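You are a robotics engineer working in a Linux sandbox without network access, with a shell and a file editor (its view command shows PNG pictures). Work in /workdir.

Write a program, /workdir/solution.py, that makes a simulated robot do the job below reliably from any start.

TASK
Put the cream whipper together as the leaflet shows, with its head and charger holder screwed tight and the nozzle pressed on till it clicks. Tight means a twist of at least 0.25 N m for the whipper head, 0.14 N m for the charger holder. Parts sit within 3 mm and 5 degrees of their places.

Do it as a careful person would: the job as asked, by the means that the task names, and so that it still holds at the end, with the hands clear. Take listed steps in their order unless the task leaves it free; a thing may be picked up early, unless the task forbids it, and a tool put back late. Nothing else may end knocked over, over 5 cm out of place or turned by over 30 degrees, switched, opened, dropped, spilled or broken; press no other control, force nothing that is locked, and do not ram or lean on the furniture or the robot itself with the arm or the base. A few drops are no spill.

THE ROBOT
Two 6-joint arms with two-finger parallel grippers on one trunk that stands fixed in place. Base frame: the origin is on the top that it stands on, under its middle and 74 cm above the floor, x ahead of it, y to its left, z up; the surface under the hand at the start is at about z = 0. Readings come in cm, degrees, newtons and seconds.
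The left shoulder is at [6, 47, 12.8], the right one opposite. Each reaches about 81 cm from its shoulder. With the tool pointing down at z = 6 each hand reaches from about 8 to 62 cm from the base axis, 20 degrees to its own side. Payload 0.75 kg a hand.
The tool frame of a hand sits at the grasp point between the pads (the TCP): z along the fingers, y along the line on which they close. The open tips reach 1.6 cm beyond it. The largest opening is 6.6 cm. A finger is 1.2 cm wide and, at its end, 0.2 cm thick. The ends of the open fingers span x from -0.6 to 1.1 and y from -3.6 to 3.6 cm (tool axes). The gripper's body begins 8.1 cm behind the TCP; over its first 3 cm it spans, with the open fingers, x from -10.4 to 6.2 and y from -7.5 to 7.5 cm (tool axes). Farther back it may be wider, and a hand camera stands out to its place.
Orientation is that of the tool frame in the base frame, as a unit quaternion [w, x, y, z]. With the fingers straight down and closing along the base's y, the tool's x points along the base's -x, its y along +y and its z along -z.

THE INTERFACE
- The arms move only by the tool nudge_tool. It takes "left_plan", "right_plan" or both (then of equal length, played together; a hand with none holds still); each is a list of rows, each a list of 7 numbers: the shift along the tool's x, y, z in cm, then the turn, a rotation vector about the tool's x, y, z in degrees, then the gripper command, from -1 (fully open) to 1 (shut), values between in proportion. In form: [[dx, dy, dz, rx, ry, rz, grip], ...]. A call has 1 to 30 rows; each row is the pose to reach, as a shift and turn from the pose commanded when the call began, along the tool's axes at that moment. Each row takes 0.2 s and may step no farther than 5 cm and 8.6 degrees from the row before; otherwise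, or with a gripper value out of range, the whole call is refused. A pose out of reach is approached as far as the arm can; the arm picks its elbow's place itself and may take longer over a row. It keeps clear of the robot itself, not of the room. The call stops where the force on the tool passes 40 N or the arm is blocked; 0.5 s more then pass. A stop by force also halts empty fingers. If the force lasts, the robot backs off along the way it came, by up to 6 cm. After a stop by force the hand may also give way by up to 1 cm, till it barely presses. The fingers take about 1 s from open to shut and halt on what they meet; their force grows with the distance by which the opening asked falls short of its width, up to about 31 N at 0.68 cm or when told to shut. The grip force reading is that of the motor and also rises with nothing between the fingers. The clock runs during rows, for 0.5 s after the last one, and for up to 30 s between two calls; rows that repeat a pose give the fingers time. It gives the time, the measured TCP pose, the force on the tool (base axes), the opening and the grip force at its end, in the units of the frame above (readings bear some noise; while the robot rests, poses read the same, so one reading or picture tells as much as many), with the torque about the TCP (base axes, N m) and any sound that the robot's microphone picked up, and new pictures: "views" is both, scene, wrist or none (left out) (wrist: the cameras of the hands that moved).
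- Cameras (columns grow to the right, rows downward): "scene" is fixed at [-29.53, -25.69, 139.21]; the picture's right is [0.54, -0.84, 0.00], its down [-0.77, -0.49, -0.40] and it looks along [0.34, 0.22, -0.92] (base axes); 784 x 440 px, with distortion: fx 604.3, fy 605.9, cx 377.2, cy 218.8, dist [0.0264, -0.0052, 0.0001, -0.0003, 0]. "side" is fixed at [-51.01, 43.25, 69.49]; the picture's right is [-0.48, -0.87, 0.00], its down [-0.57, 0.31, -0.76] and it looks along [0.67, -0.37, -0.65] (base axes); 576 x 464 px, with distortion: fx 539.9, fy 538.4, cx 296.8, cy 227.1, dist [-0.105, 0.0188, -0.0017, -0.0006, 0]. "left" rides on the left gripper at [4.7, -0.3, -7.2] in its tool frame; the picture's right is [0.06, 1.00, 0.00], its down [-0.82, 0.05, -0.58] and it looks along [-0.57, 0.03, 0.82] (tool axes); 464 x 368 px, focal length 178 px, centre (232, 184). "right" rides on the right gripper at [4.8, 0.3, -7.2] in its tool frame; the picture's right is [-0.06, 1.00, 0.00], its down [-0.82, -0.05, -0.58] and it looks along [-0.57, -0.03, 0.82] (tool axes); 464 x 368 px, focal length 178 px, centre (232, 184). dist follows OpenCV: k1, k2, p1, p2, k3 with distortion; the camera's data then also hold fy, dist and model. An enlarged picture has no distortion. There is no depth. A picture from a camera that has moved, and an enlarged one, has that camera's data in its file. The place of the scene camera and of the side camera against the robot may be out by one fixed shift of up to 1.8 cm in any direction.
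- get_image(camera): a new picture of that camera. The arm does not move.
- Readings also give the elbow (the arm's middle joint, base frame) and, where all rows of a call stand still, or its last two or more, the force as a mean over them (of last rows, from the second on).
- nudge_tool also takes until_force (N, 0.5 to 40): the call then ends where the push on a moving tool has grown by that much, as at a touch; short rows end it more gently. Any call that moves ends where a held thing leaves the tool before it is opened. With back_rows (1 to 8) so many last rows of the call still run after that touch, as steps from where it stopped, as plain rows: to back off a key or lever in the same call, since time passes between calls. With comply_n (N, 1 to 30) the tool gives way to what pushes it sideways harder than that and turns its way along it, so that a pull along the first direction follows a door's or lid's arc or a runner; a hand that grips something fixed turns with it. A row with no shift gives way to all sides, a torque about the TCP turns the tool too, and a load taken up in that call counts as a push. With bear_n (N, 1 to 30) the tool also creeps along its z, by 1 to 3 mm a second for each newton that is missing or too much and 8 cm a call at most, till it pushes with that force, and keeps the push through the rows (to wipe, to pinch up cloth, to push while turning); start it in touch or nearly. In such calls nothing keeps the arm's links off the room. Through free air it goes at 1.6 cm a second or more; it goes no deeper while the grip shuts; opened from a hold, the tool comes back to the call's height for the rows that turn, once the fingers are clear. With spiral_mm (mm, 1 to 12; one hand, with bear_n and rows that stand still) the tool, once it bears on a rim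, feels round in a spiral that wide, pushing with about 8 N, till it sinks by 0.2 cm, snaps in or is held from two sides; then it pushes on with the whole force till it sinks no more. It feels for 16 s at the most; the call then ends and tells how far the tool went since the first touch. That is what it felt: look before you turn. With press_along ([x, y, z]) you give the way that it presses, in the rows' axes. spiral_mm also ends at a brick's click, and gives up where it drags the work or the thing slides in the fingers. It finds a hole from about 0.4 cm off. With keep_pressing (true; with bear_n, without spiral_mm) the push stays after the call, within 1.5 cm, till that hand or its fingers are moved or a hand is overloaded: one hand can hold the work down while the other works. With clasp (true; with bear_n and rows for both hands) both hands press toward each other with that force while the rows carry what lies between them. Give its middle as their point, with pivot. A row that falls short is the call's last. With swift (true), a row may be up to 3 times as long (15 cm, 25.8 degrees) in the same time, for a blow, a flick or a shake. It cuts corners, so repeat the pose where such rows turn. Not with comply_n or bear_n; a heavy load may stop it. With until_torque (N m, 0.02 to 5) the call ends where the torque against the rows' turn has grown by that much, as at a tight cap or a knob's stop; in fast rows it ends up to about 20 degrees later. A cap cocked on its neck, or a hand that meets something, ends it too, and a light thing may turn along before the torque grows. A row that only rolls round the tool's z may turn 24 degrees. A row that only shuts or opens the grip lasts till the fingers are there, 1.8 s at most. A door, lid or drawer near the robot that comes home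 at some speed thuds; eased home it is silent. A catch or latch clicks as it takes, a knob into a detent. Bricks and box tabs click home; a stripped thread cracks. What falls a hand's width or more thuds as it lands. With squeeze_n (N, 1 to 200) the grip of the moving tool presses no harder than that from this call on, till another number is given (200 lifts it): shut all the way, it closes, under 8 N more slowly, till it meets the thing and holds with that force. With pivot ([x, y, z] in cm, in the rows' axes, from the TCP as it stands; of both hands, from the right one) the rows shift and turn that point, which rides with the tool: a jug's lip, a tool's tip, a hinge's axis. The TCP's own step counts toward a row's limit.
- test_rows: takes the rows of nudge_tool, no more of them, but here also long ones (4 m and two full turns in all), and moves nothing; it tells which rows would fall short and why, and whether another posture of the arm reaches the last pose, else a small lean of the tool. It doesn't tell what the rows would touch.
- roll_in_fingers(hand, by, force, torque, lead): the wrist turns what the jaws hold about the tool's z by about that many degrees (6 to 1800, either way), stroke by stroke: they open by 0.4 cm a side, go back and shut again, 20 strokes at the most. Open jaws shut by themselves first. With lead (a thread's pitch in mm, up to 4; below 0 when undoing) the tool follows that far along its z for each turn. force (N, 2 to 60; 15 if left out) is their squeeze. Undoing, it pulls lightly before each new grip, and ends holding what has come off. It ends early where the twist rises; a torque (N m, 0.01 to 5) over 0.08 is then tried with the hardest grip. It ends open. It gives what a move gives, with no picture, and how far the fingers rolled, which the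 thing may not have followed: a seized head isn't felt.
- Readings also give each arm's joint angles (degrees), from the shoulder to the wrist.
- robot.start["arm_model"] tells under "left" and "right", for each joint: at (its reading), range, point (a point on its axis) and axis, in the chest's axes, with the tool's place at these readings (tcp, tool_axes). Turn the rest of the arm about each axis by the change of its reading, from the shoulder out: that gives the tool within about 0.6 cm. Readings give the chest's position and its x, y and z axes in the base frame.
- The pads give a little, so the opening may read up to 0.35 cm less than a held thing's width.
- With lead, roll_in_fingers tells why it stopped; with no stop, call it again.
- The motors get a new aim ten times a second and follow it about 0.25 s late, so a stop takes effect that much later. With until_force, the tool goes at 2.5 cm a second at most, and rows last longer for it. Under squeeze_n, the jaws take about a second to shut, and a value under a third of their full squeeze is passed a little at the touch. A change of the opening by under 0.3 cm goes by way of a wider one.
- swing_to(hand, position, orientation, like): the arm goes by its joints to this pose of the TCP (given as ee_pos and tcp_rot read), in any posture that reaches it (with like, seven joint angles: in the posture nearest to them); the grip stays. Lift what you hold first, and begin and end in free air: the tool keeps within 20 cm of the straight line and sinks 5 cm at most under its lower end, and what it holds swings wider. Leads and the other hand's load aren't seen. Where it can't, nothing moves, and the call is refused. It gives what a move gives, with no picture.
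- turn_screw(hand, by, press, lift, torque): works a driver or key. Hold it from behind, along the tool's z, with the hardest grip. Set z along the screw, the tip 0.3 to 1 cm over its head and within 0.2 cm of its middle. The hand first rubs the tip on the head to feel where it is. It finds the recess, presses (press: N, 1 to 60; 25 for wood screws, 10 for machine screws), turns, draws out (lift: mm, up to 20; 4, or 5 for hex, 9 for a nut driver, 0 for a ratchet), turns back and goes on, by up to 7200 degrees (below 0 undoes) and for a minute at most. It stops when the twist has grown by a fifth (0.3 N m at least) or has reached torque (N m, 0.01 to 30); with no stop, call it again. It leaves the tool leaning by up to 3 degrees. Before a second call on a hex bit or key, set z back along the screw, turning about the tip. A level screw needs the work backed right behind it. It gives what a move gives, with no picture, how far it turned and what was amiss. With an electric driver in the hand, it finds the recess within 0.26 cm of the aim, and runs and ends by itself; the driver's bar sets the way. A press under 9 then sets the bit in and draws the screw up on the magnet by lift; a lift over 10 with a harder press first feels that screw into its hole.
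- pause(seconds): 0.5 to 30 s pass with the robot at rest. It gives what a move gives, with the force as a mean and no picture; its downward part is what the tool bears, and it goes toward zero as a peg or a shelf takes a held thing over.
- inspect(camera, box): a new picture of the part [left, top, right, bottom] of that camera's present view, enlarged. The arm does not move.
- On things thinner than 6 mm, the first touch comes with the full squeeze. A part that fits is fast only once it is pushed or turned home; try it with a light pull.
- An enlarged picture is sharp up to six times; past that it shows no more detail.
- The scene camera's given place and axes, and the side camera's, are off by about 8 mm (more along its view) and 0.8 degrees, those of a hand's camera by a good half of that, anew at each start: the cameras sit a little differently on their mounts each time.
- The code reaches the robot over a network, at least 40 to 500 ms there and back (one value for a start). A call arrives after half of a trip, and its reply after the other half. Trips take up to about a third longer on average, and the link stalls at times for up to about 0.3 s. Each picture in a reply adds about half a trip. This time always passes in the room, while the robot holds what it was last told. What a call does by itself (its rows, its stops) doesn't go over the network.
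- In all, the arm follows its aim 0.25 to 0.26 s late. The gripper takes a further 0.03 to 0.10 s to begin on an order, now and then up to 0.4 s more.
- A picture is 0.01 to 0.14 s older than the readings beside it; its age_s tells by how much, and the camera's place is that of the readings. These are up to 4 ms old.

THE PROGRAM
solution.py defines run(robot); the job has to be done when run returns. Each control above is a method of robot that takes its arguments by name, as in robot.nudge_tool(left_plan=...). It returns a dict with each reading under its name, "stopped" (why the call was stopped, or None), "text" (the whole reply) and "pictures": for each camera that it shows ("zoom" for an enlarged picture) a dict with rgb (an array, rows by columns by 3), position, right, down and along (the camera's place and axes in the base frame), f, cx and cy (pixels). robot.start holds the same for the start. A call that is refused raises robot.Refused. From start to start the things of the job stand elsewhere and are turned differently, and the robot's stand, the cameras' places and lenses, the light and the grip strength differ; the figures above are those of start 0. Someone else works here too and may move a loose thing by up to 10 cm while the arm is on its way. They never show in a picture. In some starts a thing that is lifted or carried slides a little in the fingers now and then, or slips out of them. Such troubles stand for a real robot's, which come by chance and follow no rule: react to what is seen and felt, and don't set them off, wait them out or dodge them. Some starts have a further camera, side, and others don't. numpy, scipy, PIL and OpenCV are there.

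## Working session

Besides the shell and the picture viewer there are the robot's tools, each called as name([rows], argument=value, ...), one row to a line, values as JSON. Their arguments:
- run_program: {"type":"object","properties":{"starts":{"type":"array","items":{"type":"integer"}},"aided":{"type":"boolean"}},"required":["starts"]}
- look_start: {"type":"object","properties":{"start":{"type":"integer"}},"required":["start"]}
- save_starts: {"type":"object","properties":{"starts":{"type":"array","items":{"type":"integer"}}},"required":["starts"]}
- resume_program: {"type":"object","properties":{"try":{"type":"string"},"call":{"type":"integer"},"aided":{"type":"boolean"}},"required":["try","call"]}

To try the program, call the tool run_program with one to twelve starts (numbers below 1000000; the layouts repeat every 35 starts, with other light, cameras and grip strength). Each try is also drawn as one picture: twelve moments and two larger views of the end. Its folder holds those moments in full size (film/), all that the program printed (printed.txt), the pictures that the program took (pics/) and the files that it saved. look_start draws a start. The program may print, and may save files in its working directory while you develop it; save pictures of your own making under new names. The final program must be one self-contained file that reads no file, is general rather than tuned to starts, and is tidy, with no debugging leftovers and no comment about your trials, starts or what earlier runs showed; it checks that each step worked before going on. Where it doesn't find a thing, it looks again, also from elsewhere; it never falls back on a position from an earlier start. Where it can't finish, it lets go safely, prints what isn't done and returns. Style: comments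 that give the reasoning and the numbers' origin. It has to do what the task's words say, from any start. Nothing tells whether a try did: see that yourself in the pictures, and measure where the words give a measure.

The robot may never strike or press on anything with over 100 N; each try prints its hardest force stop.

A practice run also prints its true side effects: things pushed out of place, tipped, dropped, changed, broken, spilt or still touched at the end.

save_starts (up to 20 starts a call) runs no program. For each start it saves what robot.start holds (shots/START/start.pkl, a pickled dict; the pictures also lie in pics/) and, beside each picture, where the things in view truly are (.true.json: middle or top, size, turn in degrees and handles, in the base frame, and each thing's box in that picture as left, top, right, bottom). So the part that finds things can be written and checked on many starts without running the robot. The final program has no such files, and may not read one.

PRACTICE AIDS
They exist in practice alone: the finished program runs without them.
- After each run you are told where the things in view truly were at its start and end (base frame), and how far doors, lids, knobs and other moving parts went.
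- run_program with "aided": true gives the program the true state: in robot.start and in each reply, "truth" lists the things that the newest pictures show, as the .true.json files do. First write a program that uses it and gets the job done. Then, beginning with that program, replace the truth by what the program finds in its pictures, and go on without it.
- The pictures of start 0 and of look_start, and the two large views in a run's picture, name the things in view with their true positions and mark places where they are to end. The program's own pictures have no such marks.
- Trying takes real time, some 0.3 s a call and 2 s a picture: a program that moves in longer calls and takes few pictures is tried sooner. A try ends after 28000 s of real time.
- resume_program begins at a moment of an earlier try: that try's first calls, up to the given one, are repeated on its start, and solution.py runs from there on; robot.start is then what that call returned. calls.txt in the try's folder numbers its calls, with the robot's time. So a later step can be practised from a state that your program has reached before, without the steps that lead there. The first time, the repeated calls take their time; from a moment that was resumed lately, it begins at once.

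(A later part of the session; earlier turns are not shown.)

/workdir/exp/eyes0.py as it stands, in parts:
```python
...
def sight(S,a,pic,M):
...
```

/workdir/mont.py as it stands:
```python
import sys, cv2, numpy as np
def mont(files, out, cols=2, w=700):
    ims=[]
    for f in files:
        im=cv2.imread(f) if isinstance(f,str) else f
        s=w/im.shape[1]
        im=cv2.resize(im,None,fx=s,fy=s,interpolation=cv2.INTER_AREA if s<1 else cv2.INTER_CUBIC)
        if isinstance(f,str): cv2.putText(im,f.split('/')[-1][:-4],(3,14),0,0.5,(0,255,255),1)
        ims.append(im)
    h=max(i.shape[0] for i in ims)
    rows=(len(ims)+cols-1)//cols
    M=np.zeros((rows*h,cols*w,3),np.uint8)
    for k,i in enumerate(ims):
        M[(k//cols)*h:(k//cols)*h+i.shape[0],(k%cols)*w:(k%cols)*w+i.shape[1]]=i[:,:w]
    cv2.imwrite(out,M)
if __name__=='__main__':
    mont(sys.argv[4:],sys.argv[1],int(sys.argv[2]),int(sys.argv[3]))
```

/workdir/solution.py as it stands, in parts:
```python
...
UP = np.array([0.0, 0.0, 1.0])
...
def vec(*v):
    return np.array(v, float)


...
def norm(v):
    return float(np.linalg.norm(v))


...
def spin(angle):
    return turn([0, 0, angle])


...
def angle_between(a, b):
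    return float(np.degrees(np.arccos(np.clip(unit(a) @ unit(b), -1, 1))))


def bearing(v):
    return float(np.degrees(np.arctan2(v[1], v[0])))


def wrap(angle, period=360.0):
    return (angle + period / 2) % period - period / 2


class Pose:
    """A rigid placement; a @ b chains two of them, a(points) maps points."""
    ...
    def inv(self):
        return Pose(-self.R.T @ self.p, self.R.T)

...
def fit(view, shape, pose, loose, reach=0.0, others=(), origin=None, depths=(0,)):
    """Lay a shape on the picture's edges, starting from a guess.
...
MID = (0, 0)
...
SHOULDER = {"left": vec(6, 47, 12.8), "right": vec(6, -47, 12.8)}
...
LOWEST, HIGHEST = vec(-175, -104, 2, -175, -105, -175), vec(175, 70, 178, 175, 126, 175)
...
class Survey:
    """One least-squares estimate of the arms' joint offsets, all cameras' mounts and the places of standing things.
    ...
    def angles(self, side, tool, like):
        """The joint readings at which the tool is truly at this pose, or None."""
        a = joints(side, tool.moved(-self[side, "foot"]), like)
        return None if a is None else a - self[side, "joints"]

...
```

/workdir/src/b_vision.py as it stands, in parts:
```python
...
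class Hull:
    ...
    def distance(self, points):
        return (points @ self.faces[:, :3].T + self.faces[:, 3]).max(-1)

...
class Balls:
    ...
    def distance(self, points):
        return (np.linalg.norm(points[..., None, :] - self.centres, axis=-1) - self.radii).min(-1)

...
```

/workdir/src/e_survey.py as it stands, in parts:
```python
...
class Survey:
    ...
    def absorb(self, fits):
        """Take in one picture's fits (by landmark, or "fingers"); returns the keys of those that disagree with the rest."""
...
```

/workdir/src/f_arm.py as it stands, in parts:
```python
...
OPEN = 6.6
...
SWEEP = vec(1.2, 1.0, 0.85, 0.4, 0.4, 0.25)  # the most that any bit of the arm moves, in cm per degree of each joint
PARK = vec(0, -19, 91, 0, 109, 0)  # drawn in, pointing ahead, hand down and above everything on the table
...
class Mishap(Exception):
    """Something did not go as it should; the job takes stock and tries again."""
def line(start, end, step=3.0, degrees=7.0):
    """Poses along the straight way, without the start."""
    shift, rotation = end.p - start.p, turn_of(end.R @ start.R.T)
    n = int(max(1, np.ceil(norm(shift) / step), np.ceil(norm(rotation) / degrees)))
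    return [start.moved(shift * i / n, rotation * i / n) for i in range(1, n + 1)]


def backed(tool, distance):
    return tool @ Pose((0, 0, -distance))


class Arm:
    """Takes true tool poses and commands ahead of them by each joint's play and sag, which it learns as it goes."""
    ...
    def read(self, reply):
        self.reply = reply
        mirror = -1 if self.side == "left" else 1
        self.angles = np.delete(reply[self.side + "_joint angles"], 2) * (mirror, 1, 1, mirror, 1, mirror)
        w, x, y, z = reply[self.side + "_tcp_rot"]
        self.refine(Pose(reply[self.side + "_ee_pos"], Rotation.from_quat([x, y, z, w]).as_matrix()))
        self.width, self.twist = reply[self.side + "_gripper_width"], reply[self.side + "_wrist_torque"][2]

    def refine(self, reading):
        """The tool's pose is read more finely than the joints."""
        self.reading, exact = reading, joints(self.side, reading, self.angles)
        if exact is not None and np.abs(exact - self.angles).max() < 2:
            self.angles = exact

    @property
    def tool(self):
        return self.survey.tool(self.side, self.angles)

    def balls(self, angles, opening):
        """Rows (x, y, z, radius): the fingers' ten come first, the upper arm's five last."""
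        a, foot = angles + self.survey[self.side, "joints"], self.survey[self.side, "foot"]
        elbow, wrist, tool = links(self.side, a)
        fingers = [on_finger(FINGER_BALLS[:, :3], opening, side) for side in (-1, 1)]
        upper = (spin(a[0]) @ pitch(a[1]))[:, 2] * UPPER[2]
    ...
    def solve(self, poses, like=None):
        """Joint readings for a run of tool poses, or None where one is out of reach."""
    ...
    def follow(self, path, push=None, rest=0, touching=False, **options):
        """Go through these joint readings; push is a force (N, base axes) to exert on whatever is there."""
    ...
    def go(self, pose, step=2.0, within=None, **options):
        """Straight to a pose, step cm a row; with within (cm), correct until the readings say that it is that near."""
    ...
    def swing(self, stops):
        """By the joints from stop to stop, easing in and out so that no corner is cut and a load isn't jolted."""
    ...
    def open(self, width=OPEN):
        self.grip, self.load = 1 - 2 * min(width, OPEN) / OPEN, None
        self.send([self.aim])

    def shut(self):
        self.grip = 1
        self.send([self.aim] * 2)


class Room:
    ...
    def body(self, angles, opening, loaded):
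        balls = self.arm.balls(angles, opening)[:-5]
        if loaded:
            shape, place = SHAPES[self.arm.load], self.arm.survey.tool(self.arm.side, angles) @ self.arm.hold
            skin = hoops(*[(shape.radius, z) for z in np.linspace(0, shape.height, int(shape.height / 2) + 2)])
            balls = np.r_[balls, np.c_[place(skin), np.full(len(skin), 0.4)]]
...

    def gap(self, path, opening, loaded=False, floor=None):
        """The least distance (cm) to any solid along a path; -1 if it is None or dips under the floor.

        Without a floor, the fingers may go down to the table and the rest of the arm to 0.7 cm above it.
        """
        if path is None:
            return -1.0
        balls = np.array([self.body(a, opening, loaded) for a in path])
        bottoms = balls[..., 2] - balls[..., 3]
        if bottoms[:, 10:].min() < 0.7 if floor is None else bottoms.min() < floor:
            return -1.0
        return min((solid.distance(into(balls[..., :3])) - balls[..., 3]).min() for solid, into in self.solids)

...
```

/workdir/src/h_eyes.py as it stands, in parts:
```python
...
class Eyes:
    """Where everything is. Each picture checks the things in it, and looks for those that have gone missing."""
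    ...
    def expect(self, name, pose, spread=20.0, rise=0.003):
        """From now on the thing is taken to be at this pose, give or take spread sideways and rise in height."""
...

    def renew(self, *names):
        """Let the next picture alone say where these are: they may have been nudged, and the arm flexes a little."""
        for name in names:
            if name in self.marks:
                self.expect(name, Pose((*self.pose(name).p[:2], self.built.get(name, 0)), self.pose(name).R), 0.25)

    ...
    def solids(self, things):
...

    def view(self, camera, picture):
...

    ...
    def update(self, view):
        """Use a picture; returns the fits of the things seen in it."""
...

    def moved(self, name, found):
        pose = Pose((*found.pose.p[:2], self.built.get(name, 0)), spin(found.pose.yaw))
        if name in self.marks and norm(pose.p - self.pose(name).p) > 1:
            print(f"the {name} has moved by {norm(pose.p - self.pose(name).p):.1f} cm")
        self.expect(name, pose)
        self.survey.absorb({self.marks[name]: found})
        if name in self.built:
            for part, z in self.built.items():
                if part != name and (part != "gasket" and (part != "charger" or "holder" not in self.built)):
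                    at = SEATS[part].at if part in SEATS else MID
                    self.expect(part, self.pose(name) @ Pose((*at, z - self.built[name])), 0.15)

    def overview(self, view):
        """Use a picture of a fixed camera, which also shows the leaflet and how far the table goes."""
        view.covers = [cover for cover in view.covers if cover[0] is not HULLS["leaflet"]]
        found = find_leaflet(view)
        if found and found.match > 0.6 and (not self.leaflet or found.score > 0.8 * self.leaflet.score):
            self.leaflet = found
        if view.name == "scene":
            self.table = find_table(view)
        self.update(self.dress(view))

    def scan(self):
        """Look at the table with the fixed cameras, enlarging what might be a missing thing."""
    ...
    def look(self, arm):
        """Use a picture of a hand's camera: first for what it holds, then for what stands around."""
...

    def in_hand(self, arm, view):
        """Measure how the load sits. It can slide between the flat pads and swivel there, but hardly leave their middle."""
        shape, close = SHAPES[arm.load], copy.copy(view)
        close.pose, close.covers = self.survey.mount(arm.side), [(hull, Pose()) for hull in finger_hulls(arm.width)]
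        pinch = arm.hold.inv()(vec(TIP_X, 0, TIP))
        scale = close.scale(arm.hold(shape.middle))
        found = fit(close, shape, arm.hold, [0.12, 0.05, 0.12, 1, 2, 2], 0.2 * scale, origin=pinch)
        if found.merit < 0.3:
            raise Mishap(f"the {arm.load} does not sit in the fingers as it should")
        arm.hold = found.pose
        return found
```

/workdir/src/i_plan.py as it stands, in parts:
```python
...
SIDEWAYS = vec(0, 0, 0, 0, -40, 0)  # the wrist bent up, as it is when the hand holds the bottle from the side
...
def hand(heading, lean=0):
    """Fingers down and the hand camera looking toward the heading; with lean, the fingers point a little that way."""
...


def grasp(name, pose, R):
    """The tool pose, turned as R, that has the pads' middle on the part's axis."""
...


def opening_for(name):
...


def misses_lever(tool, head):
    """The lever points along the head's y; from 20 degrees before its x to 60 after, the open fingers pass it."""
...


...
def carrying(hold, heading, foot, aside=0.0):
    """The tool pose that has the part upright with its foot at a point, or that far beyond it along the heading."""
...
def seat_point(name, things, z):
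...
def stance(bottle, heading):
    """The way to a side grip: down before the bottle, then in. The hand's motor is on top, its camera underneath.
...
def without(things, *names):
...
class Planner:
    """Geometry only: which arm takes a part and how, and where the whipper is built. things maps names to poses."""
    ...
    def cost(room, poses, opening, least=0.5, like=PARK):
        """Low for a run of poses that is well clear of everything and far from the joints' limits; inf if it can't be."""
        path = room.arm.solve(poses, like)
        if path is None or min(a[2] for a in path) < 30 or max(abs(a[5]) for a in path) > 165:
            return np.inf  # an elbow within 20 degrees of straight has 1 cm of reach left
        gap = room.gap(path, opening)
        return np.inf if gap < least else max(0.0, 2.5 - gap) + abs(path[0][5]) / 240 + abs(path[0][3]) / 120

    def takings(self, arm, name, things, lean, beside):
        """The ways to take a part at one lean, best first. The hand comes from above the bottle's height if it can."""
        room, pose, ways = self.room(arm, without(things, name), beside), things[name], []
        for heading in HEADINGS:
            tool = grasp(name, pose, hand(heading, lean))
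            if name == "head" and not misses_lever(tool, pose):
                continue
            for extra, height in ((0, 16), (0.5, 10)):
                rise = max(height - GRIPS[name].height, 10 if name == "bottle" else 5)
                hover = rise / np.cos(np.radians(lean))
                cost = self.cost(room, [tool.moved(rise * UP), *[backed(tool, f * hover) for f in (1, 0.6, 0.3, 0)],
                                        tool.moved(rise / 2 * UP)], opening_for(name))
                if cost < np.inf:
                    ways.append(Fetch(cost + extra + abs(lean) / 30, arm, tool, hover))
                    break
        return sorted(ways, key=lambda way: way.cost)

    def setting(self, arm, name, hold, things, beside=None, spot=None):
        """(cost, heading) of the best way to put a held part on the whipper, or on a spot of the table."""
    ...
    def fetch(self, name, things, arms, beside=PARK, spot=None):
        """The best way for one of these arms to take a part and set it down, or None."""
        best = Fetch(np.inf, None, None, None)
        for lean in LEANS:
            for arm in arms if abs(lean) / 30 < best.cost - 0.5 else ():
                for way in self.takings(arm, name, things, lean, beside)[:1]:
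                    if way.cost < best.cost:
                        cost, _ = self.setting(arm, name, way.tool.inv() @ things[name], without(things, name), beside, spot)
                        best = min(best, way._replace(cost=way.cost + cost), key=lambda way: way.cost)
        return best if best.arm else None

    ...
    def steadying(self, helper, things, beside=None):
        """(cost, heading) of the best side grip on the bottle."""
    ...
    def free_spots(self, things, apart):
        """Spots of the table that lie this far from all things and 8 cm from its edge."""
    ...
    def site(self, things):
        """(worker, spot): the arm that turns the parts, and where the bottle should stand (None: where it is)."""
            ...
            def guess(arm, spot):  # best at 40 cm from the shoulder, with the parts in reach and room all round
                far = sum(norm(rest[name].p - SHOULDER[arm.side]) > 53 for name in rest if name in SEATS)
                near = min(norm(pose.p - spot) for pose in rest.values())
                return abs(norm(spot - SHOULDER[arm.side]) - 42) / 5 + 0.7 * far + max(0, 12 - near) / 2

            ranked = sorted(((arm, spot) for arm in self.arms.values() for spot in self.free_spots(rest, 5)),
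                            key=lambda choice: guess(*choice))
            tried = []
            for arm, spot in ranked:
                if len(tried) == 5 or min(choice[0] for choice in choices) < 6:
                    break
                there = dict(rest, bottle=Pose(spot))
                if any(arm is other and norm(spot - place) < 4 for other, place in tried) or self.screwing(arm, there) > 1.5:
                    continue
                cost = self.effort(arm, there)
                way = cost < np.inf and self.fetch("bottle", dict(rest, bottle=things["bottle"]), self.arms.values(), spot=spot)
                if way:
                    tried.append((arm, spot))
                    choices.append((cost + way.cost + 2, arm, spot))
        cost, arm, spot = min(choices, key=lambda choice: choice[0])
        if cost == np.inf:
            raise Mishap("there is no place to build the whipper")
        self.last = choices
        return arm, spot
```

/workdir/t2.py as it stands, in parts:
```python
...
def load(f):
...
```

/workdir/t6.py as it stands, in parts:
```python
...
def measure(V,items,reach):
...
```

```bash
cd /workdir && python3 - <<'E'
p='/workdir/src/i_plan.py'; s=open(p).read()
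s=s.replace("max(0.0, 2.5 - gap) + abs(path[0][5])","1.2 * max(0.0, least + 1.3 - gap) + abs(path[0][5])")
s=s.replace("cost + extra + abs(lean) / 30, arm","cost + extra + (lean / 28) ** 2, arm")
s=s.replace("if abs(lean) / 30 < best.cost - 0.5 else ()","if (lean / 28) ** 2 < best.cost else ()")
s=s.replace("""                far = sum(norm(rest[name].p - SHOULDER[arm.side]) > 53 for name in rest if name in SEATS)
""","""                shared = norm(spot - SHOULDER[self.other(arm).side]) < 60
                far = sum(0.8 if shared and name != "nozzle" else 2 for name in rest
                          if name in SEATS and norm(rest[name].p - SHOULDER[arm.side]) > 62)
""").replace("/ 5 + 0.7 * far +","/ 5 + far +").replace("len(tried) == 5","len(tried) == 7").replace("cost + way.cost + 2,","cost + way.cost + 3,")
open(p,'w').write(s)

p='/workdir/src/f_arm.py'; s=open(p).read()
a=s.index("    def gap(self")
s=s[:a]+'''    def measure(self, path, opening, loaded=False):
        """For each posture the least distance (cm) to any solid, and the heights of all balls' undersides."""
        balls = np.array([self.body(a, opening, loaded) for a in path])
        gaps = [(solid.distance(into(balls[..., :3])) - balls[..., 3]).min(1) for solid, into in self.solids]
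        return np.min(gaps, 0), balls[..., 2] - balls[..., 3]

    def gap(self, path, opening):
        """The least distance along a path; -1 if it is None or takes more than the fingers within 0.7 cm of the table."""
        if path is None:
            return -1.0
        gaps, bottoms = self.measure(path, opening)
        return gaps.min() if bottoms[:, 10:].min() > 0.7 else -1.0

    def route(self, goal):
        """Joint stops from where the arm is to the goal: the shortest way by a few higher and drawn-in postures."""
        arm, loaded = self.arm, self.arm.load is not None
        nodes = [arm.angles, goal]
        for a in nodes[:2]:
            tool = arm.survey.tool(arm.side, a)
            for pose in (tool.moved(7 * UP), tool.moved(15 * UP), backed(tool, 10)):
                nodes += arm.solve([pose], a) or []
            nodes += [PARK + (a[0], 0, 0, 0, 0, roll) for roll in (a[5], 0)]
            nodes += [a + (0, -lift, 0, 0, lift, 0) for lift in (12, 25)]
        nodes += [PARK + (a[0], 0, 0, 0, 0, b[5]) for a, b in ((arm.angles, goal), (goal, arm.angles))]
        nodes = nodes[:2] + [a for a in nodes[2:] if (a > LOWEST).all() and (a < HIGHEST).all()]
        ends, bottoms = self.measure(nodes[:2], arm.width, loaded)
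        floor = min(15, bottoms.min()) - 1  # 14 cm is above anything that someone may have put in the way

        def free(a, b, growth):  # 2 cm covers sag and trailing; less will do near an end that is itself closer
            path = np.linspace(a, b, int(norm((b - a) * SWEEP) / 1.5) + 3)
            gaps, bottoms = self.measure(path, arm.width, loaded)
            need = ends - 0.3 + growth * np.linalg.norm((path[:, None] - nodes[:2]) * SWEEP, axis=2)
            return bottoms.min() > floor and (gaps > np.minimum(2, need.min(1))).all()

        for growth in (0.15, 0):
            queue, reached = [(0.0, [0])], set()
            while queue:
                length, way = heapq.heappop(queue)
                if way[-1] in reached or len(way) > 1 and not free(nodes[way[-2]], nodes[way[-1]], growth):
                    continue
                if way[-1] == 1:
                    return [nodes[i] for i in way[1:]]
                reached.add(way[-1])
                for i in set(range(len(nodes))) - reached:
                    heapq.heappush(queue, (length + 5 + norm((nodes[i] - nodes[way[-1]]) * SWEEP), way + [i]))
        raise Mishap(f"the {arm.side} arm has no free way")
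'''
open(p,'w').write(s)

p='/workdir/src/h_eyes.py'; s=open(p).read()
old=s[s.index("    def moved(self"):s.index("    def overview(self")]
new='''    def pin(self, name, found):
        """Let one sighting alone say where a thing is. That cancels the arm's flex in the posture it was taken in."""
        self.expect(name, Pose((*found.pose.p[:2], self.built.get(name, 0)), spin(found.pose.yaw)))
        self.survey.absorb({self.marks[name]: found})

    def moved(self, name, found):
        if name in self.marks and norm(found.pose.p - self.pose(name).p) > 1:
            print(f"the {name} has moved by {norm(found.pose.p - self.pose(name).p):.1f} cm")
        self.pin(name, found)
        for part in self.showing() if name in self.built else ():
            if part != name:
                at = SEATS[part].at if part in SEATS else MID
                self.expect(part, self.pose(name) @ Pose((*at, self.built[part] - self.built[name])), 0.15)

'''
s=s.replace(old,new)
old=s[s.index("    def renew(self"):s.index("    @property\n    def top")]
new='''    def loosen(self):
        """The whipper may have been nudged."""
        for name in self.showing():
            self.expect(name, Pose((*self.pose(name).p[:2], self.built[name]), self.pose(name).R), 0.25)

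    def add(self, name, pose):
        """A part has been put on the whipper."""
        self.built[name] = pose.p[2]
        self.expect(name, pose, 0.15)
        for hidden in self.built.keys() - self.showing():
            self.marks.pop(hidden, None)

    def showing(self):
        """The whipper's parts but for the gasket under the head and the charger in the holder."""
        return [name for name in self.built if dict(gasket="head", charger="holder").get(name) not in self.built]

'''
s=s.replace(old,new)
old=s[s.index("    def in_hand(self"):]
s=s.replace(old,'''    def sight(self, arm, name):
        """Look, and place a thing by this picture; returns its fit."""
        found = self.look(arm).get(name)
        if not found:
            raise Mishap(f"the {name} does not show where it should")
        self.pin(name, found)
        return found

'''+old)
open(p,'w').write(s)
E
cat > src/j_job.py <<'E'


# ---------------------------------------------------------------- the job

# Where the right hand looks from (x, y, heading); the left one mirrors them. The first three calibrate the arm.
LOOKOUTS = ((16, -29, 90), (9, -18, 30), (22, -15, 150), (-3, -22, 115), (14, -19, -40), (4, -18, -150), (22, -4, 60))


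class Job:
    """The leaflet's steps. Each begins from what is known at the time, so after a mishap it can simply begin again."""

    def __init__(self, robot):
        survey = Survey()
        self.robot, self.arms = robot, {side: Arm(robot, side, survey) for side in SHOULDER}
        self.eyes = Eyes(robot, survey, self.arms)
        self.plan = Planner(self.arms, self.eyes)
        self.calibrated = False
        self.worker = self.site = None  # the arm that turns and presses, and where the bottle stood when it was chosen
        self.helper = self.way_out = None  # the arm that holds the bottle just now, and the poses by which it came
        self.turned = dict(head=0.0, holder=0.0)
        self.fast = set()  # the parts that are tight or clicked home

    def undone(self):
        steps = [("gasket", "in"), ("head", "on"), ("head", "tight"), ("charger", "in"), ("holder", "on"),
                 ("holder", "tight"), ("nozzle", "home")]
        return [(name, state) for name, state in steps
                if name not in (self.fast if state in ("tight", "home") else self.eyes.built)]

    def advance(self):
        """Do the next step, or what is needed before it."""
        name, state = self.undone()[0]
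        lost = self.eyes.lost()
        if not self.calibrated:
            self.take_stock()
        elif name in lost or self.eyes.top in lost:
            self.seek(name, self.eyes.top)
        elif self.site is None or norm(self.eyes.pose("bottle").p - self.site) > 2:
            self.choose_site()
        elif state == "tight":
            self.screw(name)
        else:
            self.bring(name)

    # ------------------------------------------------------------ getting about

    def travel(self, arm, pose, like=PARK):
        goal = arm.solve([pose], like)
        if goal is None:
            raise Mishap(f"a pose is out of the {arm.side} arm's reach")
        arm.swing(self.plan.room(arm, self.eyes.things()).route(goal[0]))

    def park(self, *arms):
        for arm in arms:
            if arm is self.helper:
                self.release()
            if np.abs(arm.angles - PARK).max() > 4:
                arm.swing(self.plan.room(arm, self.eyes.things()).route(PARK))

    def look_from(self, arm, x, y, heading):
        mirror = -1 if arm.side == "left" else 1
        room = self.plan.room(arm, self.eyes.things())
        for z in (24, 31):
            pose = Pose((x, mirror * y, z), hand(mirror * heading))
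            if room.gap(arm.solve([pose], PARK), OPEN) > 3.5:  # so far may an arm be off before it is calibrated
                self.travel(arm, pose)
                self.eyes.look(arm)
                return

    def take_stock(self):
        self.park(*self.arms.values())
        self.eyes.scan()
        for arm in self.arms.values():
            for lookout in LOOKOUTS[:3]:
                self.look_from(arm, *lookout)
            self.park(arm)
        self.calibrated = True
        if self.eyes.lost():
            self.seek(*self.eyes.lost())

    def seek(self, *names):
        """Look for things with the fixed cameras, then with the hands from all round."""
        def missing():
            return [name for name in self.eyes.lost() if name in names]

        self.park(*self.arms.values())
        self.eyes.scan()
        for arm in self.arms.values():
            for lookout in LOOKOUTS[::-1]:
                if missing():
                    self.look_from(arm, *lookout)
            self.park(arm)
        if missing():
            raise Mishap(f"the {missing()[0]} is nowhere to be seen")

    def choose_site(self):
        self.park(*self.arms.values())
        self.worker, spot = self.plan.site(self.eyes.things())
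        if spot is not None:
            way = self.plan.fetch("bottle", self.eyes.things(), self.arms.values(), spot=spot)
            self.pick("bottle", way)
            self.put(way.arm, spot)
        self.site = self.eyes.pose("bottle").p
        print(f"the {self.worker.side} arm builds the whipper at {self.site[:2].round()}")

    # ------------------------------------------------------------ taking and setting down

    def close_on(self, arm, name):
        arm.shut()
        if abs(arm.width - GRIPS[name].width) > 0.25:
            raise Mishap(f"the fingers closed to {arm.width:.1f} cm, which is not the {name}")

    def pick(self, name, way):
        arm, eyes, grip = way.arm, self.eyes, GRIPS[name]
        planned, slant = eyes.pose(name), -way.tool.axis[2]
        near = (SHAPES[name].height - grip.height + 1.4) / slant  # the tips just clear of its top

        def tool(back=0.0):
            return backed(grasp(name, eyes.pose(name), way.tool.R), back)

        self.park(*[other for other in self.arms.values() if other not in (arm, self.helper)])
        self.travel(arm, tool(way.hover))
        arm.open(opening_for(name))
        for back in (way.hover, near):
            arm.go(tool(back), within=0.6 if back > near else 0.15)
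            eyes.sight(arm, name)
            room = self.plan.room(arm, without(eyes.things(), name))
            if (norm(eyes.pose(name).p - planned.p) > 1.5 or room.gap(arm.solve(line(arm.tool, tool())), arm.width) < 0.2
                    or name == "head" and abs(wrap(eyes.pose(name).yaw - planned.yaw)) > 10):
                raise Mishap(f"the {name} has to be taken another way")
        arm.go(tool(near), within=0.12)
        arm.go(tool(), step=1.0, within=0.1)
        self.close_on(arm, name)
        hold = arm.tool.inv() @ eyes.pose(name)
        arm.load, arm.hold = name, hold.moved((0, -hold(grip.height * UP)[1], 0))  # the pads have centred it
        del eyes.marks[name]
        arm.go(arm.tool.moved(2 * UP), step=0.7)
        arm.go(tool_up := arm.tool.moved((way.hover * slant - 2) * UP))
        eyes.look(arm)

    def let_go(self, arm, name):
        arm.open(opening_for(name))
        arm.go(backed(arm.tool, 6), step=1.5)

    def put(self, arm, spot):
        """Stand the load on a spot of the table."""
        name, eyes = arm.load, self.eyes
        cost, heading = self.plan.setting(arm, name, arm.hold, eyes.things(), spot=spot)
        if cost == np.inf:
            raise Mishap(f"the {name} can't be put down there")
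        self.travel(arm, carrying(arm.hold, heading, spot + 10 * UP))
        eyes.look(arm)
        if any(solid.distance(pose.inv()(spot + 0.5 * UP)) < SHAPES[name].radius + 1 for solid, pose in eyes.solids(eyes.things())):
            raise Mishap(f"the spot for the {name} is taken")
        arm.go(carrying(arm.hold, heading, spot + 1.0 * UP), within=0.12)
        arm.go(carrying(arm.hold, heading, spot - 0.12 * UP), step=0.3, touching=True)
        eyes.expect(name, Pose((arm.tool @ arm.hold).p * (1, 1, 0), spin((arm.tool @ arm.hold).yaw)), 0.2)
        self.let_go(arm, name)
        eyes.sight(arm, name)

    def bring(self, name):
        """Fetch a part and set it on the whipper; one that only the far arm can take is handed over by the table."""
        arm = next((arm for arm in self.arms.values() if arm.load == name), None)
        if not arm:
            things, worker, other = self.eyes.things(), self.worker, self.plan.other(self.worker)
            way = self.plan.fetch(name, things, [worker] if name == "nozzle" else [worker, other])
            if self.helper:
                meanwhile = self.plan.fetch(name, things, [worker], beside=other.angles)
                if meanwhile and meanwhile.cost < way.cost + 1:
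                    way = meanwhile
                else:
                    self.park(worker, other)
            if not way:
                return self.hand_over(name)
            self.pick(name, way)
            arm = way.arm
        if name == "nozzle":
            self.steady()
        self.mount(arm, name)

    def hand_over(self, name):
        way, spot = self.plan.handover(name, self.eyes.things(), self.worker)
        self.pick(name, way)
        self.put(way.arm, spot)

    def mount(self, arm, name):
        eyes, seat = self.eyes, SEATS[name]
        cost, heading = self.plan.setting(arm, name, arm.hold, eyes.things())
        if cost == np.inf:
            raise Mishap(f"the {name} can't be set on from here")

        def tool(z, aside=0.0):
            return carrying(arm.hold, heading, seat_point(name, eyes.things(), z), aside)

        self.travel(arm, tool(seat.over + 3, seat.aside))
        eyes.look(arm)
        arm.go(tool(seat.over + 1.2, seat.aside), within=0.3)
        eyes.sight(arm, "gasket" if name == "head" else seat.on)
        if name == "head":
            eyes.expect("bottle", Pose(eyes.pose("gasket").p * (1, 1, 0)), 0.05)
        arm.go(tool(seat.over + 0.7), within=0.07)
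        if seat.over > seat.entry + 1:
            arm.go(tool(seat.entry + 0.7), step=0.8, touching=True)
        arm.go(tool(seat.rest + (0.1 if name == "gasket" else -0.1)), step=0.3, touching=True)
        short = (arm.tool @ arm.hold).p[2] - seat_point(name, eyes.things(), seat.rest)[2]
        print(f"{name} short {short:.2f}")
        if short > 0.35:
            arm.go(tool(seat.over + 1.2))
            raise Mishap(f"the {name} stopped {short:.1f} cm above its seat")
        if name == "nozzle":
            self.press(arm)
        eyes.add(name, Pose(seat_point(name, eyes.things(), seat.rest - 0.5 * (name == "nozzle")), spin((arm.tool @ arm.hold).yaw)))
        self.let_go(arm, name)
        found = eyes.sight(arm, name)

    def press(self, arm):
        """Push the nozzle down, a little harder each time, till it is heard to click."""
        there = arm.solve([arm.tool.moved(-0.1 * UP)])
        for force in range(8, 33, 4):
            arm.follow(there, push=-force * UP, rest=1)
            if "snap" in arm.reply["text"] or "click" in arm.reply["text"]:
                self.fast.add("nozzle")
                break
        arm.follow(arm.solve([arm.tool]), touching=True)
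        if "nozzle" not in self.fast:
            raise Mishap("the nozzle did not click")

    # ------------------------------------------------------------ holding the bottle and screwing

    def steady(self):
        """The other arm takes the bottle from the side, as it would otherwise spin or tip."""
        if self.helper:
            return
        arm, eyes = self.plan.other(self.worker), self.eyes
        self.park(self.worker)
        cost, heading = self.plan.steadying(arm, eyes.things())
        if cost == np.inf:
            self.site = None
            raise Mishap("the bottle can't be held where it stands")
        arm.open()
        self.travel(arm, stance(eyes.pose("bottle"), heading)[0], SIDEWAYS)
        for i in (1, 2):
            arm.go(stance(eyes.pose("bottle"), heading)[i], within=0.3)
            eyes.sight(arm, "bottle")
        poses = stance(eyes.pose("bottle"), heading)
        arm.go(backed(poses[3], 4.5), within=0.1)
        self.helper, self.way_out = arm, poses[2::-1]
        arm.go(poses[3], step=0.7)
        arm.shut()
        eyes.loosen()
        if abs(arm.width - 6) > 0.3:
            raise Mishap("the fingers did not close on the bottle")

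    def release(self):
        arm, self.helper = self.helper, None
        arm.open()
        for pose in self.way_out:
            arm.go(pose, step=1.2)
        self.eyes.loosen()

    def screw(self, name):
        """Turn a part down its thread stroke by stroke, until the wrist feels the twist asked for."""
        arm, eyes, thread = self.worker, self.eyes, THREADS[name]
        self.steady()
        clear = SHAPES[name].height - GRIPS[name].height + 1.3
        outward = bearing(eyes.pose(name).p - SHOULDER[arm.side])

        def tool(lift):  # as far back as the wrist can roll, with the fingers beside the lever
            poses = [grasp(name, eyes.pose(name), hand(outward + back)) for back in range(160, -30, -5)]
            return next(pose for pose in poses if name != "head" or misses_lever(pose, eyes.pose(name))).moved(lift * UP)

        self.travel(arm, tool(clear + 2))
        arm.open(opening_for(name))
        above = True
        while name not in self.fast:
            if self.turned[name] > thread.travel + 400:
                raise Mishap(f"the {name} does not get tight")
            if above:
                arm.go(tool(clear), within=0.3)
                eyes.sight(arm, name)
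                arm.go(tool(clear), within=0.1)
            arm.go(tool(0), step=1.0, within=0.1)
            self.close_on(arm, name)
            before = arm.angles[5]
            if self.stroke(arm, name) >= thread.enough:
                self.fast.add(name)
            turned = arm.angles[5] - before
            self.turned[name] += turned
            seat = SEATS[name]
            eyes.add(name, Pose(seat_point(name, eyes.things(), seat.rest - thread.lead * min(self.turned[name], thread.travel) / 360),
                                spin(eyes.pose(name).yaw - turned)))
            arm.open(opening_for(name))
            above = name == "head" or name in self.fast
            arm.go(arm.tool.moved(clear * above * UP), step=1.2)
            if name not in self.fast:  # the roll back is longer than half a turn, so it goes by the joints
                arm.swing(arm.solve([tool(clear * above)], PARK))
        eyes.sight(arm, name)

    def stroke(self, arm, name):
        """Roll as far as the wrist goes or until the part is tight; returns the twist that it has borne (N m)."""
        thread, start, roll, axis = THREADS[name], arm.tool, arm.angles[5], self.eyes.pose(name).p

        def path(degrees):  # about the part's own axis, sinking with the thread
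            return arm.solve([Pose(axis - thread.lead * d / 360 * UP, spin(-d)) @ Pose(-axis) @ start for d in degrees])

        end, twists = 160 - roll, [0.0]
        while (done := arm.angles[5] - roll) < end - 5:
            brisk = np.clip(thread.travel - 50 - self.turned[name], done, end)  # slowly where it is due to seat
            degrees = [*np.arange(done + 7.5, brisk, 7.5), *np.arange(brisk, end, 2.5)]
            if arm.follow(path(degrees), touching=True, until_torque=0.13):
                break
            done, twists, width = arm.angles[5] - roll, [0.0], arm.width
            for d in np.arange(done + 2.5, min(done + 30, end + 12), 2.5):
                arm.follow(path([d]), touching=True)
                first = arm.twist
                arm.read(self.robot.pause(seconds=0.5))
                twists.append((first + arm.twist) / 2)
                slipping = arm.width < width - 0.05 or max(twists[-3:]) < max(twists)
                if twists[-1] >= thread.aim or slipping and max(twists) > 0.6 * thread.aim:
                    print(name, "turned", round(self.turned[name] + d), np.round(twists, 2), arm.width)
                    arm.follow(arm.solve([arm.tool]), touching=True)
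                    return max(twists)
            print(name, "no rise", round(self.turned[name] + d), np.round(twists, 2))
        return max(twists)

    # ------------------------------------------------------------ mishaps

    def regroup(self):
        """Free the hands from whatever they touch, keeping a part that is still held."""
        for arm in self.arms.values():
            if arm is self.helper:
                continue
            if arm.load and abs(arm.width - GRIPS[arm.load].width) > 0.4:
                arm.load = None
            if not arm.load:
                arm.open(max(arm.width + 2, 4))
            if arm.tool.p[2] < 24:
                arm.go(backed(arm.tool, 6))
E
cat > src/z_run.py <<'E'


def run(robot):
    job, mishaps = Job(robot), 0
    while job.undone() and mishaps < 6:
        try:
            job.advance()
        except Mishap as mishap:
            print(mishap)
            mishaps += 1
            job.regroup()
    job.park(job.worker, *job.arms.values())
    print("not done: " + ", ".join(" ".join(step) for step in job.undone()) if job.undone() else "the whipper is together")
E
cat >> src/i_plan.py <<'E'

    def handover(self, name, things, worker):
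        """(way, spot): how the other arm can stand a part where this one can take it on."""
        giver, rest = self.other(worker), without(things, name)

        def guess(spot):
            return (max(norm(spot - SHOULDER[side]) for side in SHOULDER) / 3
                    + max(0, 14 - norm(spot - things["bottle"].p)) + max(0, 10 - min(norm(pose.p - spot) for pose in rest.values())))

        choices = []
        for spot in sorted(self.free_spots(rest, 3.5), key=guess)[:24:2]:
            onward = self.fetch(name, dict(rest, **{name: Pose(spot, things[name].R)}), [worker])
            way = onward and self.fetch(name, things, [giver], spot=spot)
            if way:
                choices.append((way.cost + onward.cost, way, spot))
            if len(choices) == 3:
                break
        if not choices:
            raise Mishap(f"the {name} can't be brought to the whipper")
        return min(choices, key=lambda choice: choice[0])[1:]
E
cat > exp/dev.py <<'E'


# ================= development wrapper (not part of the final program)
import pickle, time, traceback, builtins
np.set_printoptions(precision=2, suppress=True, linewidth=170)
_N={'whipper bottle':'bottle','whipper gasket':'gasket','whipper head':'head','gas charger':'charger','charger holder':'holder','whipper nozzle':'nozzle','charger block':'block'}
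_LOG=[]; _TXT=[]; _T={}; _ST={'t':0}
def dbg(*a): _TXT.append('%3d %4.0f '%(len(_LOG)-1,_ST['t'])+' '.join(str(x) for x in a))
def print(*a): dbg('PRINT',*a); builtins.print('%d:'%(len(_LOG)-1),*a)
def _tp(t):
    R=spin(t['yaw']); p=vec(*t['centre'][:2],t['foot_top_z'][0])
    return Pose(p-R@vec(0,.65,0) if 'head' in t['name'] else p,R)
def _pack(r):
    r=dict(r); r['pictures']={k:dict(p,rgb=cv2.imencode('.png',p['rgb'])[1]) for k,p in (r.get('pictures') or {}).items()}; return r
class _Spy:
    def __init__(s,robot): s._r=robot; s.start=robot.start; s.Refused=robot.Refused; s._note('start',{},robot.start)
    def _note(s,n,k,r):
        _LOG.append((n,k,_pack(r))); _ST['t']=r.get('time',_ST['t'])
        if r.get('pictures'): _T.clear(); _T.update({_N[t['name']]:t for t in r.get('truth',[]) if t['name'] in _N})
        x=[l for l in r['text'].split('\n') if l.startswith(('heard','stopped'))]
        if x: dbg('REPLY',x)
    def __getattr__(s,n):
        def f(**k):
            r=getattr(s._r,n)(**k); s._note(n,k,r); return r
        return f
def _trace(cls,name,after=None):
    f=getattr(cls,name)
    def g(self,*a,**k):
        if not after: dbg('>>',name,*[getattr(x,'side',x if isinstance(x,(str,int,float,np.ndarray)) else '%s lean %.0f cost %.1f'%(x.arm.side,angle_between(x.tool.axis,-UP),x.cost) if isinstance(x,Fetch) else '') for x in a])
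        r=f(self,*a,**k)
        if after: after(self,r,*a)
        return r
    setattr(cls,name,g)
def _err(E,n):
    if n not in _T or n not in E.marks: return ''
    t=_tp(_T[n]); return '%s'%(E.pose(n).p-t.p)[:2]+('y%.0f'%wrap(E.pose(n).yaw-t.yaw) if n=='head' else '')+(' TILT%d'%_T[n]['tilt'] if _T[n]['tilt']>1 else '')
def _upd(E,seen,view): dbg('  view',view.name,' '.join('%s:%.2f%s'%(n[:3],f.merit,_err(E,n)) for n,f in seen.items()),'LOST %s'%E.lost() if E.lost() else '')
def _sig(E,f,arm,n): dbg('  sight',n,'%.2f'%f.merit,_err(E,n),'fit-mark',f.pose.p-E.pose(n).p,'tilt %.1f'%angle_between(f.pose.axis,UP),'true z',_T[n]['foot_top_z'] if n in _T else '')
def _inh(E,f,arm,view):
    n=arm.load; P=arm.tool@arm.hold; t=_T.get(n)
    dbg('  hand',n,'%.2f'%f.merit,'pinch',arm.hold(GRIPS[n].height*UP),'axis',arm.hold.axis,'w',arm.width,*(('err',P(SHAPES[n].middle+(vec(0,.65,0) if n=='head' else 0))-t['centre'],'tilt %.1f/%d'%(angle_between(P.axis,UP),t['tilt'])) if t else ()))
for _n in 'take_stock seek choose_site pick put hand_over mount press steady release screw stroke regroup'.split(): _trace(Job,_n)
_trace(Eyes,'update',_upd); _trace(Eyes,'sight',_sig); _trace(Eyes,'in_hand',_inh)
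_trace(Job,'take_stock',lambda J,r:[dbg('  cal',h,J.eyes.survey[h,'joints'],J.eyes.survey[h,'foot'],J.eyes.survey[h]) for h in SHOULDER])
_run=run
def run(robot):
    t=time.process_time()
    try: _run(_Spy(robot))
    except BaseException:
        print(traceback.format_exc()[-900:])
    finally:
        builtins.print('cpu %.0f calls %d time %.0f'%(time.process_time()-t,len(_LOG),_ST['t']))
        if not getattr(robot,'replay',0): pickle.dump(_LOG,open('log.pkl','wb')); open('dev.txt','w').write('\n'.join(_TXT)+'\n')
E
cat > mk.sh <<'E'
#!/bin/bash
# ./mk.sh = final program; ./mk.sh exp/dev.py [more] = with development wrapper (log.pkl, dev.txt in the run's folder)
cd /workdir
cat src/[a-z]_*.py "$@" > solution.py && python3 -m py_compile solution.py
E
./mk.sh exp/dev.py; python3 -m pyflakes solution.py 2>&1 | head
```

```text
python3.13: No module named pyflakes
```

run_program(starts=[6], aided=true)

```text
start 6: the program ran to its end; ended at 275 s after 159 calls; force stops 0; side effects: none; picture: runs/022_start6/film.png
truly, at the start (base frame, cm): whipper bottle middle [14.6, -20.1, 6.7], turned -94.0 degrees; whipper gasket middle [23.6, -13.4, 0.6], turned 18.0 degrees; gas charger middle [9.3, 6.2, 3.3], turned -153.0 degrees; whipper head middle [-2.4, -19.5, 2.2], turned 170.0 degrees; charger holder middle [4.7, -10.9, 3.6], turned -18.0 degrees; whipper nozzle middle [24.1, -1.0, 2.2], turned -99.0 degrees; espresso cup middle [51.0, 21.0, 2.8], turned -90.0 degrees
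truly, at the end (base frame, cm): whipper bottle middle [29.7, -25.9, 6.7], turned -124.0 degrees; whipper gasket middle [29.6, -26.0, 13.4], turned 3.0 degrees; gas charger middle [9.3, 6.2, 3.3], turned -153.0 degrees; whipper head middle [29.1, -26.1, 15.0], turned 110.0 degrees; charger holder middle [4.7, -10.9, 3.6], turned -18.0 degrees; whipper nozzle middle [24.1, -1.0, 2.2], turned -99.0 degrees; espresso cup middle [51.0, 21.0, 2.8], turned -90.0 degrees; leaflet middle [45.6, -13.0, 13.3], turned -87.0 degrees
43: the right arm builds the whipper at [ 30. -26.]
73: gasket short 0.15
104: head short -0.01
114: the bottle does not show where it should
123: the bottle does not show where it should
130: the bottle does not show where it should
138: the bottle does not show where it should
146: the bottle does not show where it should
154: the bottle does not show where it should
159: not done: head tight, charger in, holder on, holder tight, nozzle home
cpu 40 calls 160 time 275
```

```bash
cd /workdir && cut -c1-230 runs/022_start6/dev.txt | head -80
```

```text
cut: runs/022_start6/dev.txt: No such file or directory
```

View /workdir/runs/022_start6/film.png

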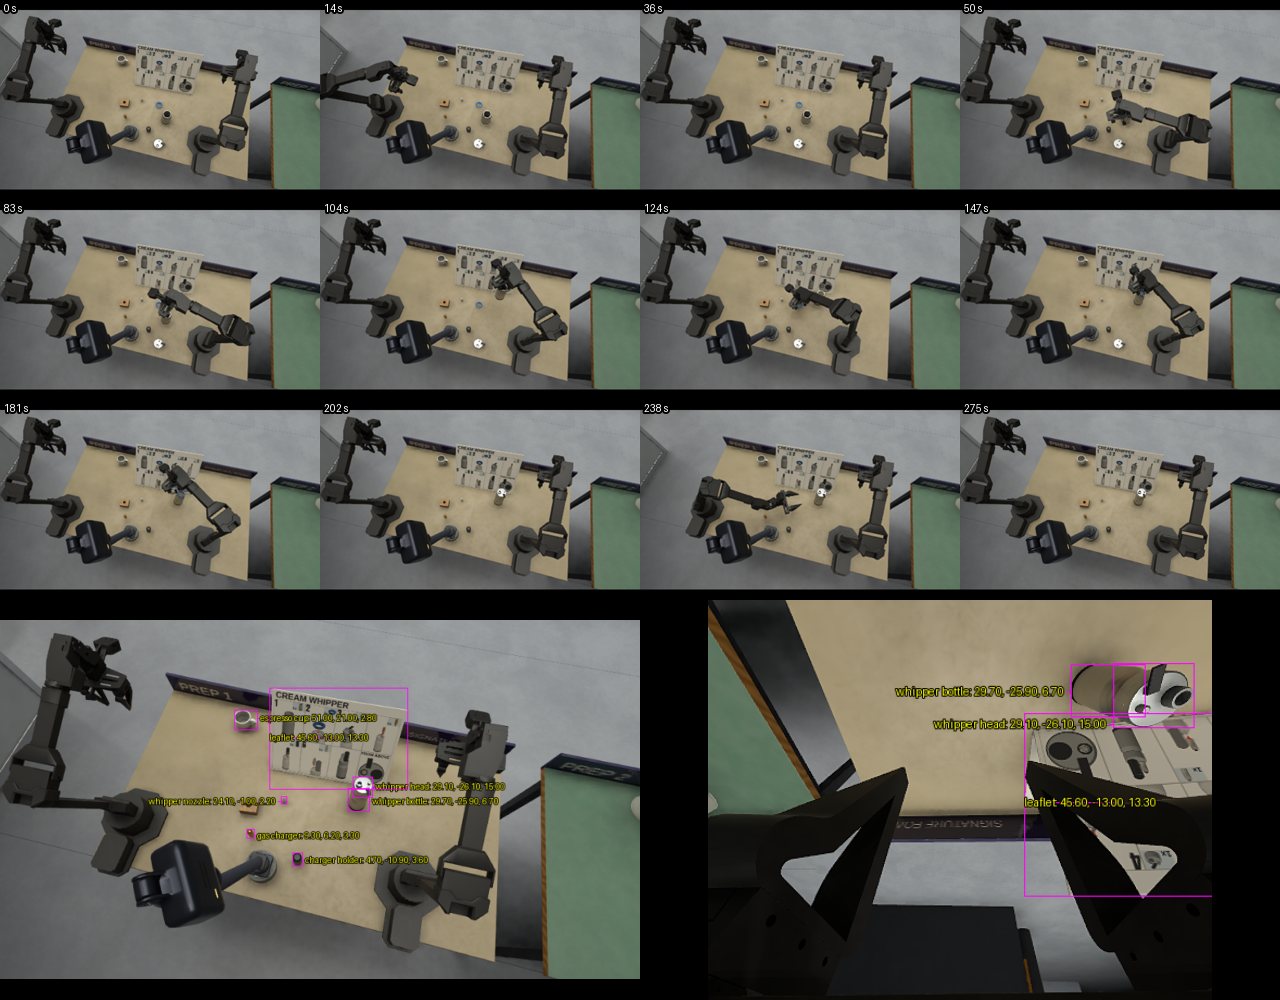

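```bash
cd /workdir && ls -la runs/022_start6 runs/022_start6/pics | head -60
```

```text
runs/022_start6:
total 1232
drwxr-xr-x  4 agent agent    4096 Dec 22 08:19 .
drwxr-xr-x 41 agent agent    4096 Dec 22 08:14 ..
-rw-r--r--  1 agent agent    3479 Jan  1  1970 calls.txt
drwxr-xr-x  2 agent agent    4096 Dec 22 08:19 film
-rw-r--r--  1 agent agent 1135453 Jan  1  1970 film.png
drwxr-xr-x  2 agent agent    4096 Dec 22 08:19 pics
-rw-r--r--  1 agent agent     474 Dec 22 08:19 printed.txt
-rw-r--r--  1 agent agent   97679 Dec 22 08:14 solution.py

runs/022_start6/pics:
total 7856
drwxr-xr-x 2 agent agent   4096 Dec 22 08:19 .
drwxr-xr-x 4 agent agent   4096 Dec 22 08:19 ..
-rw-r--r-- 1 agent agent    195 Jan  1  1970 000_left.json
-rw-r--r-- 1 agent agent 184063 Jan  1  1970 000_left.png
-rw-r--r-- 1 agent agent    196 Jan  1  1970 000_right.json
-rw-r--r-- 1 agent agent 201983 Jan  1  1970 000_right.png
-rw-r--r-- 1 agent agent    274 Jan  1  1970 000_scene.json
-rw-r--r-- 1 agent agent 411361 Jan  1  1970 000_scene.png
-rw-r--r-- 1 agent agent    275 Jan  1  1970 000_side.json
-rw-r--r-- 1 agent agent 345478 Jan  1  1970 000_side.png
-rw-r--r-- 1 agent agent    274 Jan  1  1970 003_scene.json
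-rw-r--r-- 1 agent agent 411709 Jan  1  1970 003_scene.png
-rw-r--r-- 1 agent agent    195 Jan  1  1970 004_zoom.json
-rw-r--r-- 1 agent agent 370692 Jan  1  1970 004_zoom.png
-rw-r--r-- 1 agent agent    193 Jan  1  1970 007_left.json
-rw-r--r-- 1 agent agent 191779 Jan  1  1970 007_left.png
-rw-r--r-- 1 agent agent    194 Jan  1  1970 010_left.json
-rw-r--r-- 1 agent agent 203764 Jan  1  1970 010_left.png
-rw-r--r-- 1 agent agent    198 Jan  1  1970 013_left.json
-rw-r--r-- 1 agent agent 192181 Jan  1  1970 013_left.png
-rw-r--r-- 1 agent agent    197 Jan  1  1970 018_right.json
-rw-r--r-- 1 agent agent 206812 Jan  1  1970 018_right.png
-rw-r--r-- 1 agent agent    195 Jan  1  1970 021_right.json
-rw-r--r-- 1 agent agent 215728 Jan  1  1970 021_right.png
-rw-r--r-- 1 agent agent    198 Jan  1  1970 024_right.json
-rw-r--r-- 1 agent agent 200743 Jan  1  1970 024_right.png
-rw-r--r-- 1 agent agent    195 Jan  1  1970 033_right.json
-rw-r--r-- 1 agent agent 211594 Jan  1  1970 033_right.png
-rw-r--r-- 1 agent agent    195 Jan  1  1970 038_right.json
-rw-r--r-- 1 agent agent 217018 Jan  1  1970 038_right.png
-rw-r--r-- 1 agent agent    195 Jan  1  1970 046_right.json
-rw-r--r-- 1 agent agent 206208 Jan  1  1970 046_right.png
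-rw-r--r-- 1 agent agent    196 Jan  1  1970 049_right.json
-rw-r--r-- 1 agent agent 212231 Jan  1  1970 049_right.png
-rw-r--r-- 1 agent agent    195 Jan  1  1970 057_right.json
-rw-r--r-- 1 agent agent 212016 Jan  1  1970 057_right.png
-rw-r--r-- 1 agent agent    195 Jan  1  1970 062_right.json
-rw-r--r-- 1 agent agent 216307 Jan  1  1970 062_right.png
-rw-r--r-- 1 agent agent    192 Jan  1  1970 065_right.json
-rw-r--r-- 1 agent agent 195585 Jan  1  1970 065_right.png
-rw-r--r-- 1 agent agent    196 Jan  1  1970 078_right.json
-rw-r--r-- 1 agent agent 214478 Jan  1  1970 078_right.png
-rw-r--r-- 1 agent agent    192 Jan  1  1970 081_right.json
-rw-r--r-- 1 agent agent 209588 Jan  1  1970 081_right.png
-rw-r--r-- 1 agent agent    196 Jan  1  1970 083_right.json
-rw-r--r-- 1 agent agent 207164 Jan  1  1970 083_right.png
-rw-r--r-- 1 agent agent    196 Jan  1  1970 095_right.json
```

```bash
cd /workdir && ls -laS runs/*/log.pkl | head -4; ls runs/022_start6/pics/*.png | wc -l; tail -3 runs/022_start6/printed.txt; head -8 runs/022_start6/calls.txt; ls /workdir/*.txt /workdir/log.pkl 2>&1; python3 - <<'E'
import pickle,cv2,numpy as np
L=pickle.load(open('/workdir/runs/020_start6/log.pkl','rb'))
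a=L[1][1]['pictures']['scene']['rgb']; import glob
for f in sorted(glob.glob('/workdir/runs/020_start6/pics/*scene.png')): b=cv2.imread(f)[...,::-1]; print(f,np.abs(a.astype(int)-b).max())
E
```

```text
-rw-r--r-- 1 agent agent 38761678 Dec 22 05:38 runs/004_start6/log.pkl
-rw-r--r-- 1 agent agent 11194557 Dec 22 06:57 runs/021_start10/log.pkl
-rw-r--r-- 1 agent agent 11194549 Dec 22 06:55 runs/020_start5/log.pkl
-rw-r--r-- 1 agent agent 11194422 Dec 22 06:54 runs/020_start0/log.pkl
35
154: the bottle does not show where it should
159: not done: head tight, charger in, holder on, holder tight, nozzle home
cpu 40 calls 160 time 275
1 5.2 s nudge_tool
2 5.3 s get_image
3 6.8 s inspect
4 13.9 s nudge_tool
5 14.1 s get_image
6 22.3 s nudge_tool
7 22.4 s get_image
8 29.2 s nudge_tool
ls: cannot access '/workdir/*.txt': No such file or directory
ls: cannot access '/workdir/log.pkl': No such file or directory
/workdir/runs/020_start6/pics/000_scene.png 171
/workdir/runs/020_start6/pics/005_scene.png 0
```

```bash
cd /workdir && sed -i "s/if not getattr(robot,'replay',0): pickle/if not _ST.get('replay'): pickle/" exp/dev.py && ls runs/022_start6/pics/*.png | tail -12 && python3 mont.py v/m.png 3 464 runs/022_start6/pics/{062,065,078,095,098}_right.png $(ls runs/022_start6/pics/1*_left.png | head -1) 2>&1 | tail -1
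```

```text
runs/022_start6/pics/100_right.png
runs/022_start6/pics/103_right.png
runs/022_start6/pics/112_right.png
runs/022_start6/pics/116_right.png
runs/022_start6/pics/118_right.png
runs/022_start6/pics/130_right.png
runs/022_start6/pics/139_left.png
runs/022_start6/pics/149_left.png
runs/022_start6/pics/156_left.png
runs/022_start6/pics/165_left.png
runs/022_start6/pics/174_left.png
runs/022_start6/pics/182_left.png
AttributeError: 'NoneType' object has no attribute 'shape'
```

```bash
cd /workdir && python3 mont.py v/m.png 4 400 $(ls runs/022_start6/pics/*.png | tail -24 | head -20)
```

```text
(no output)
```

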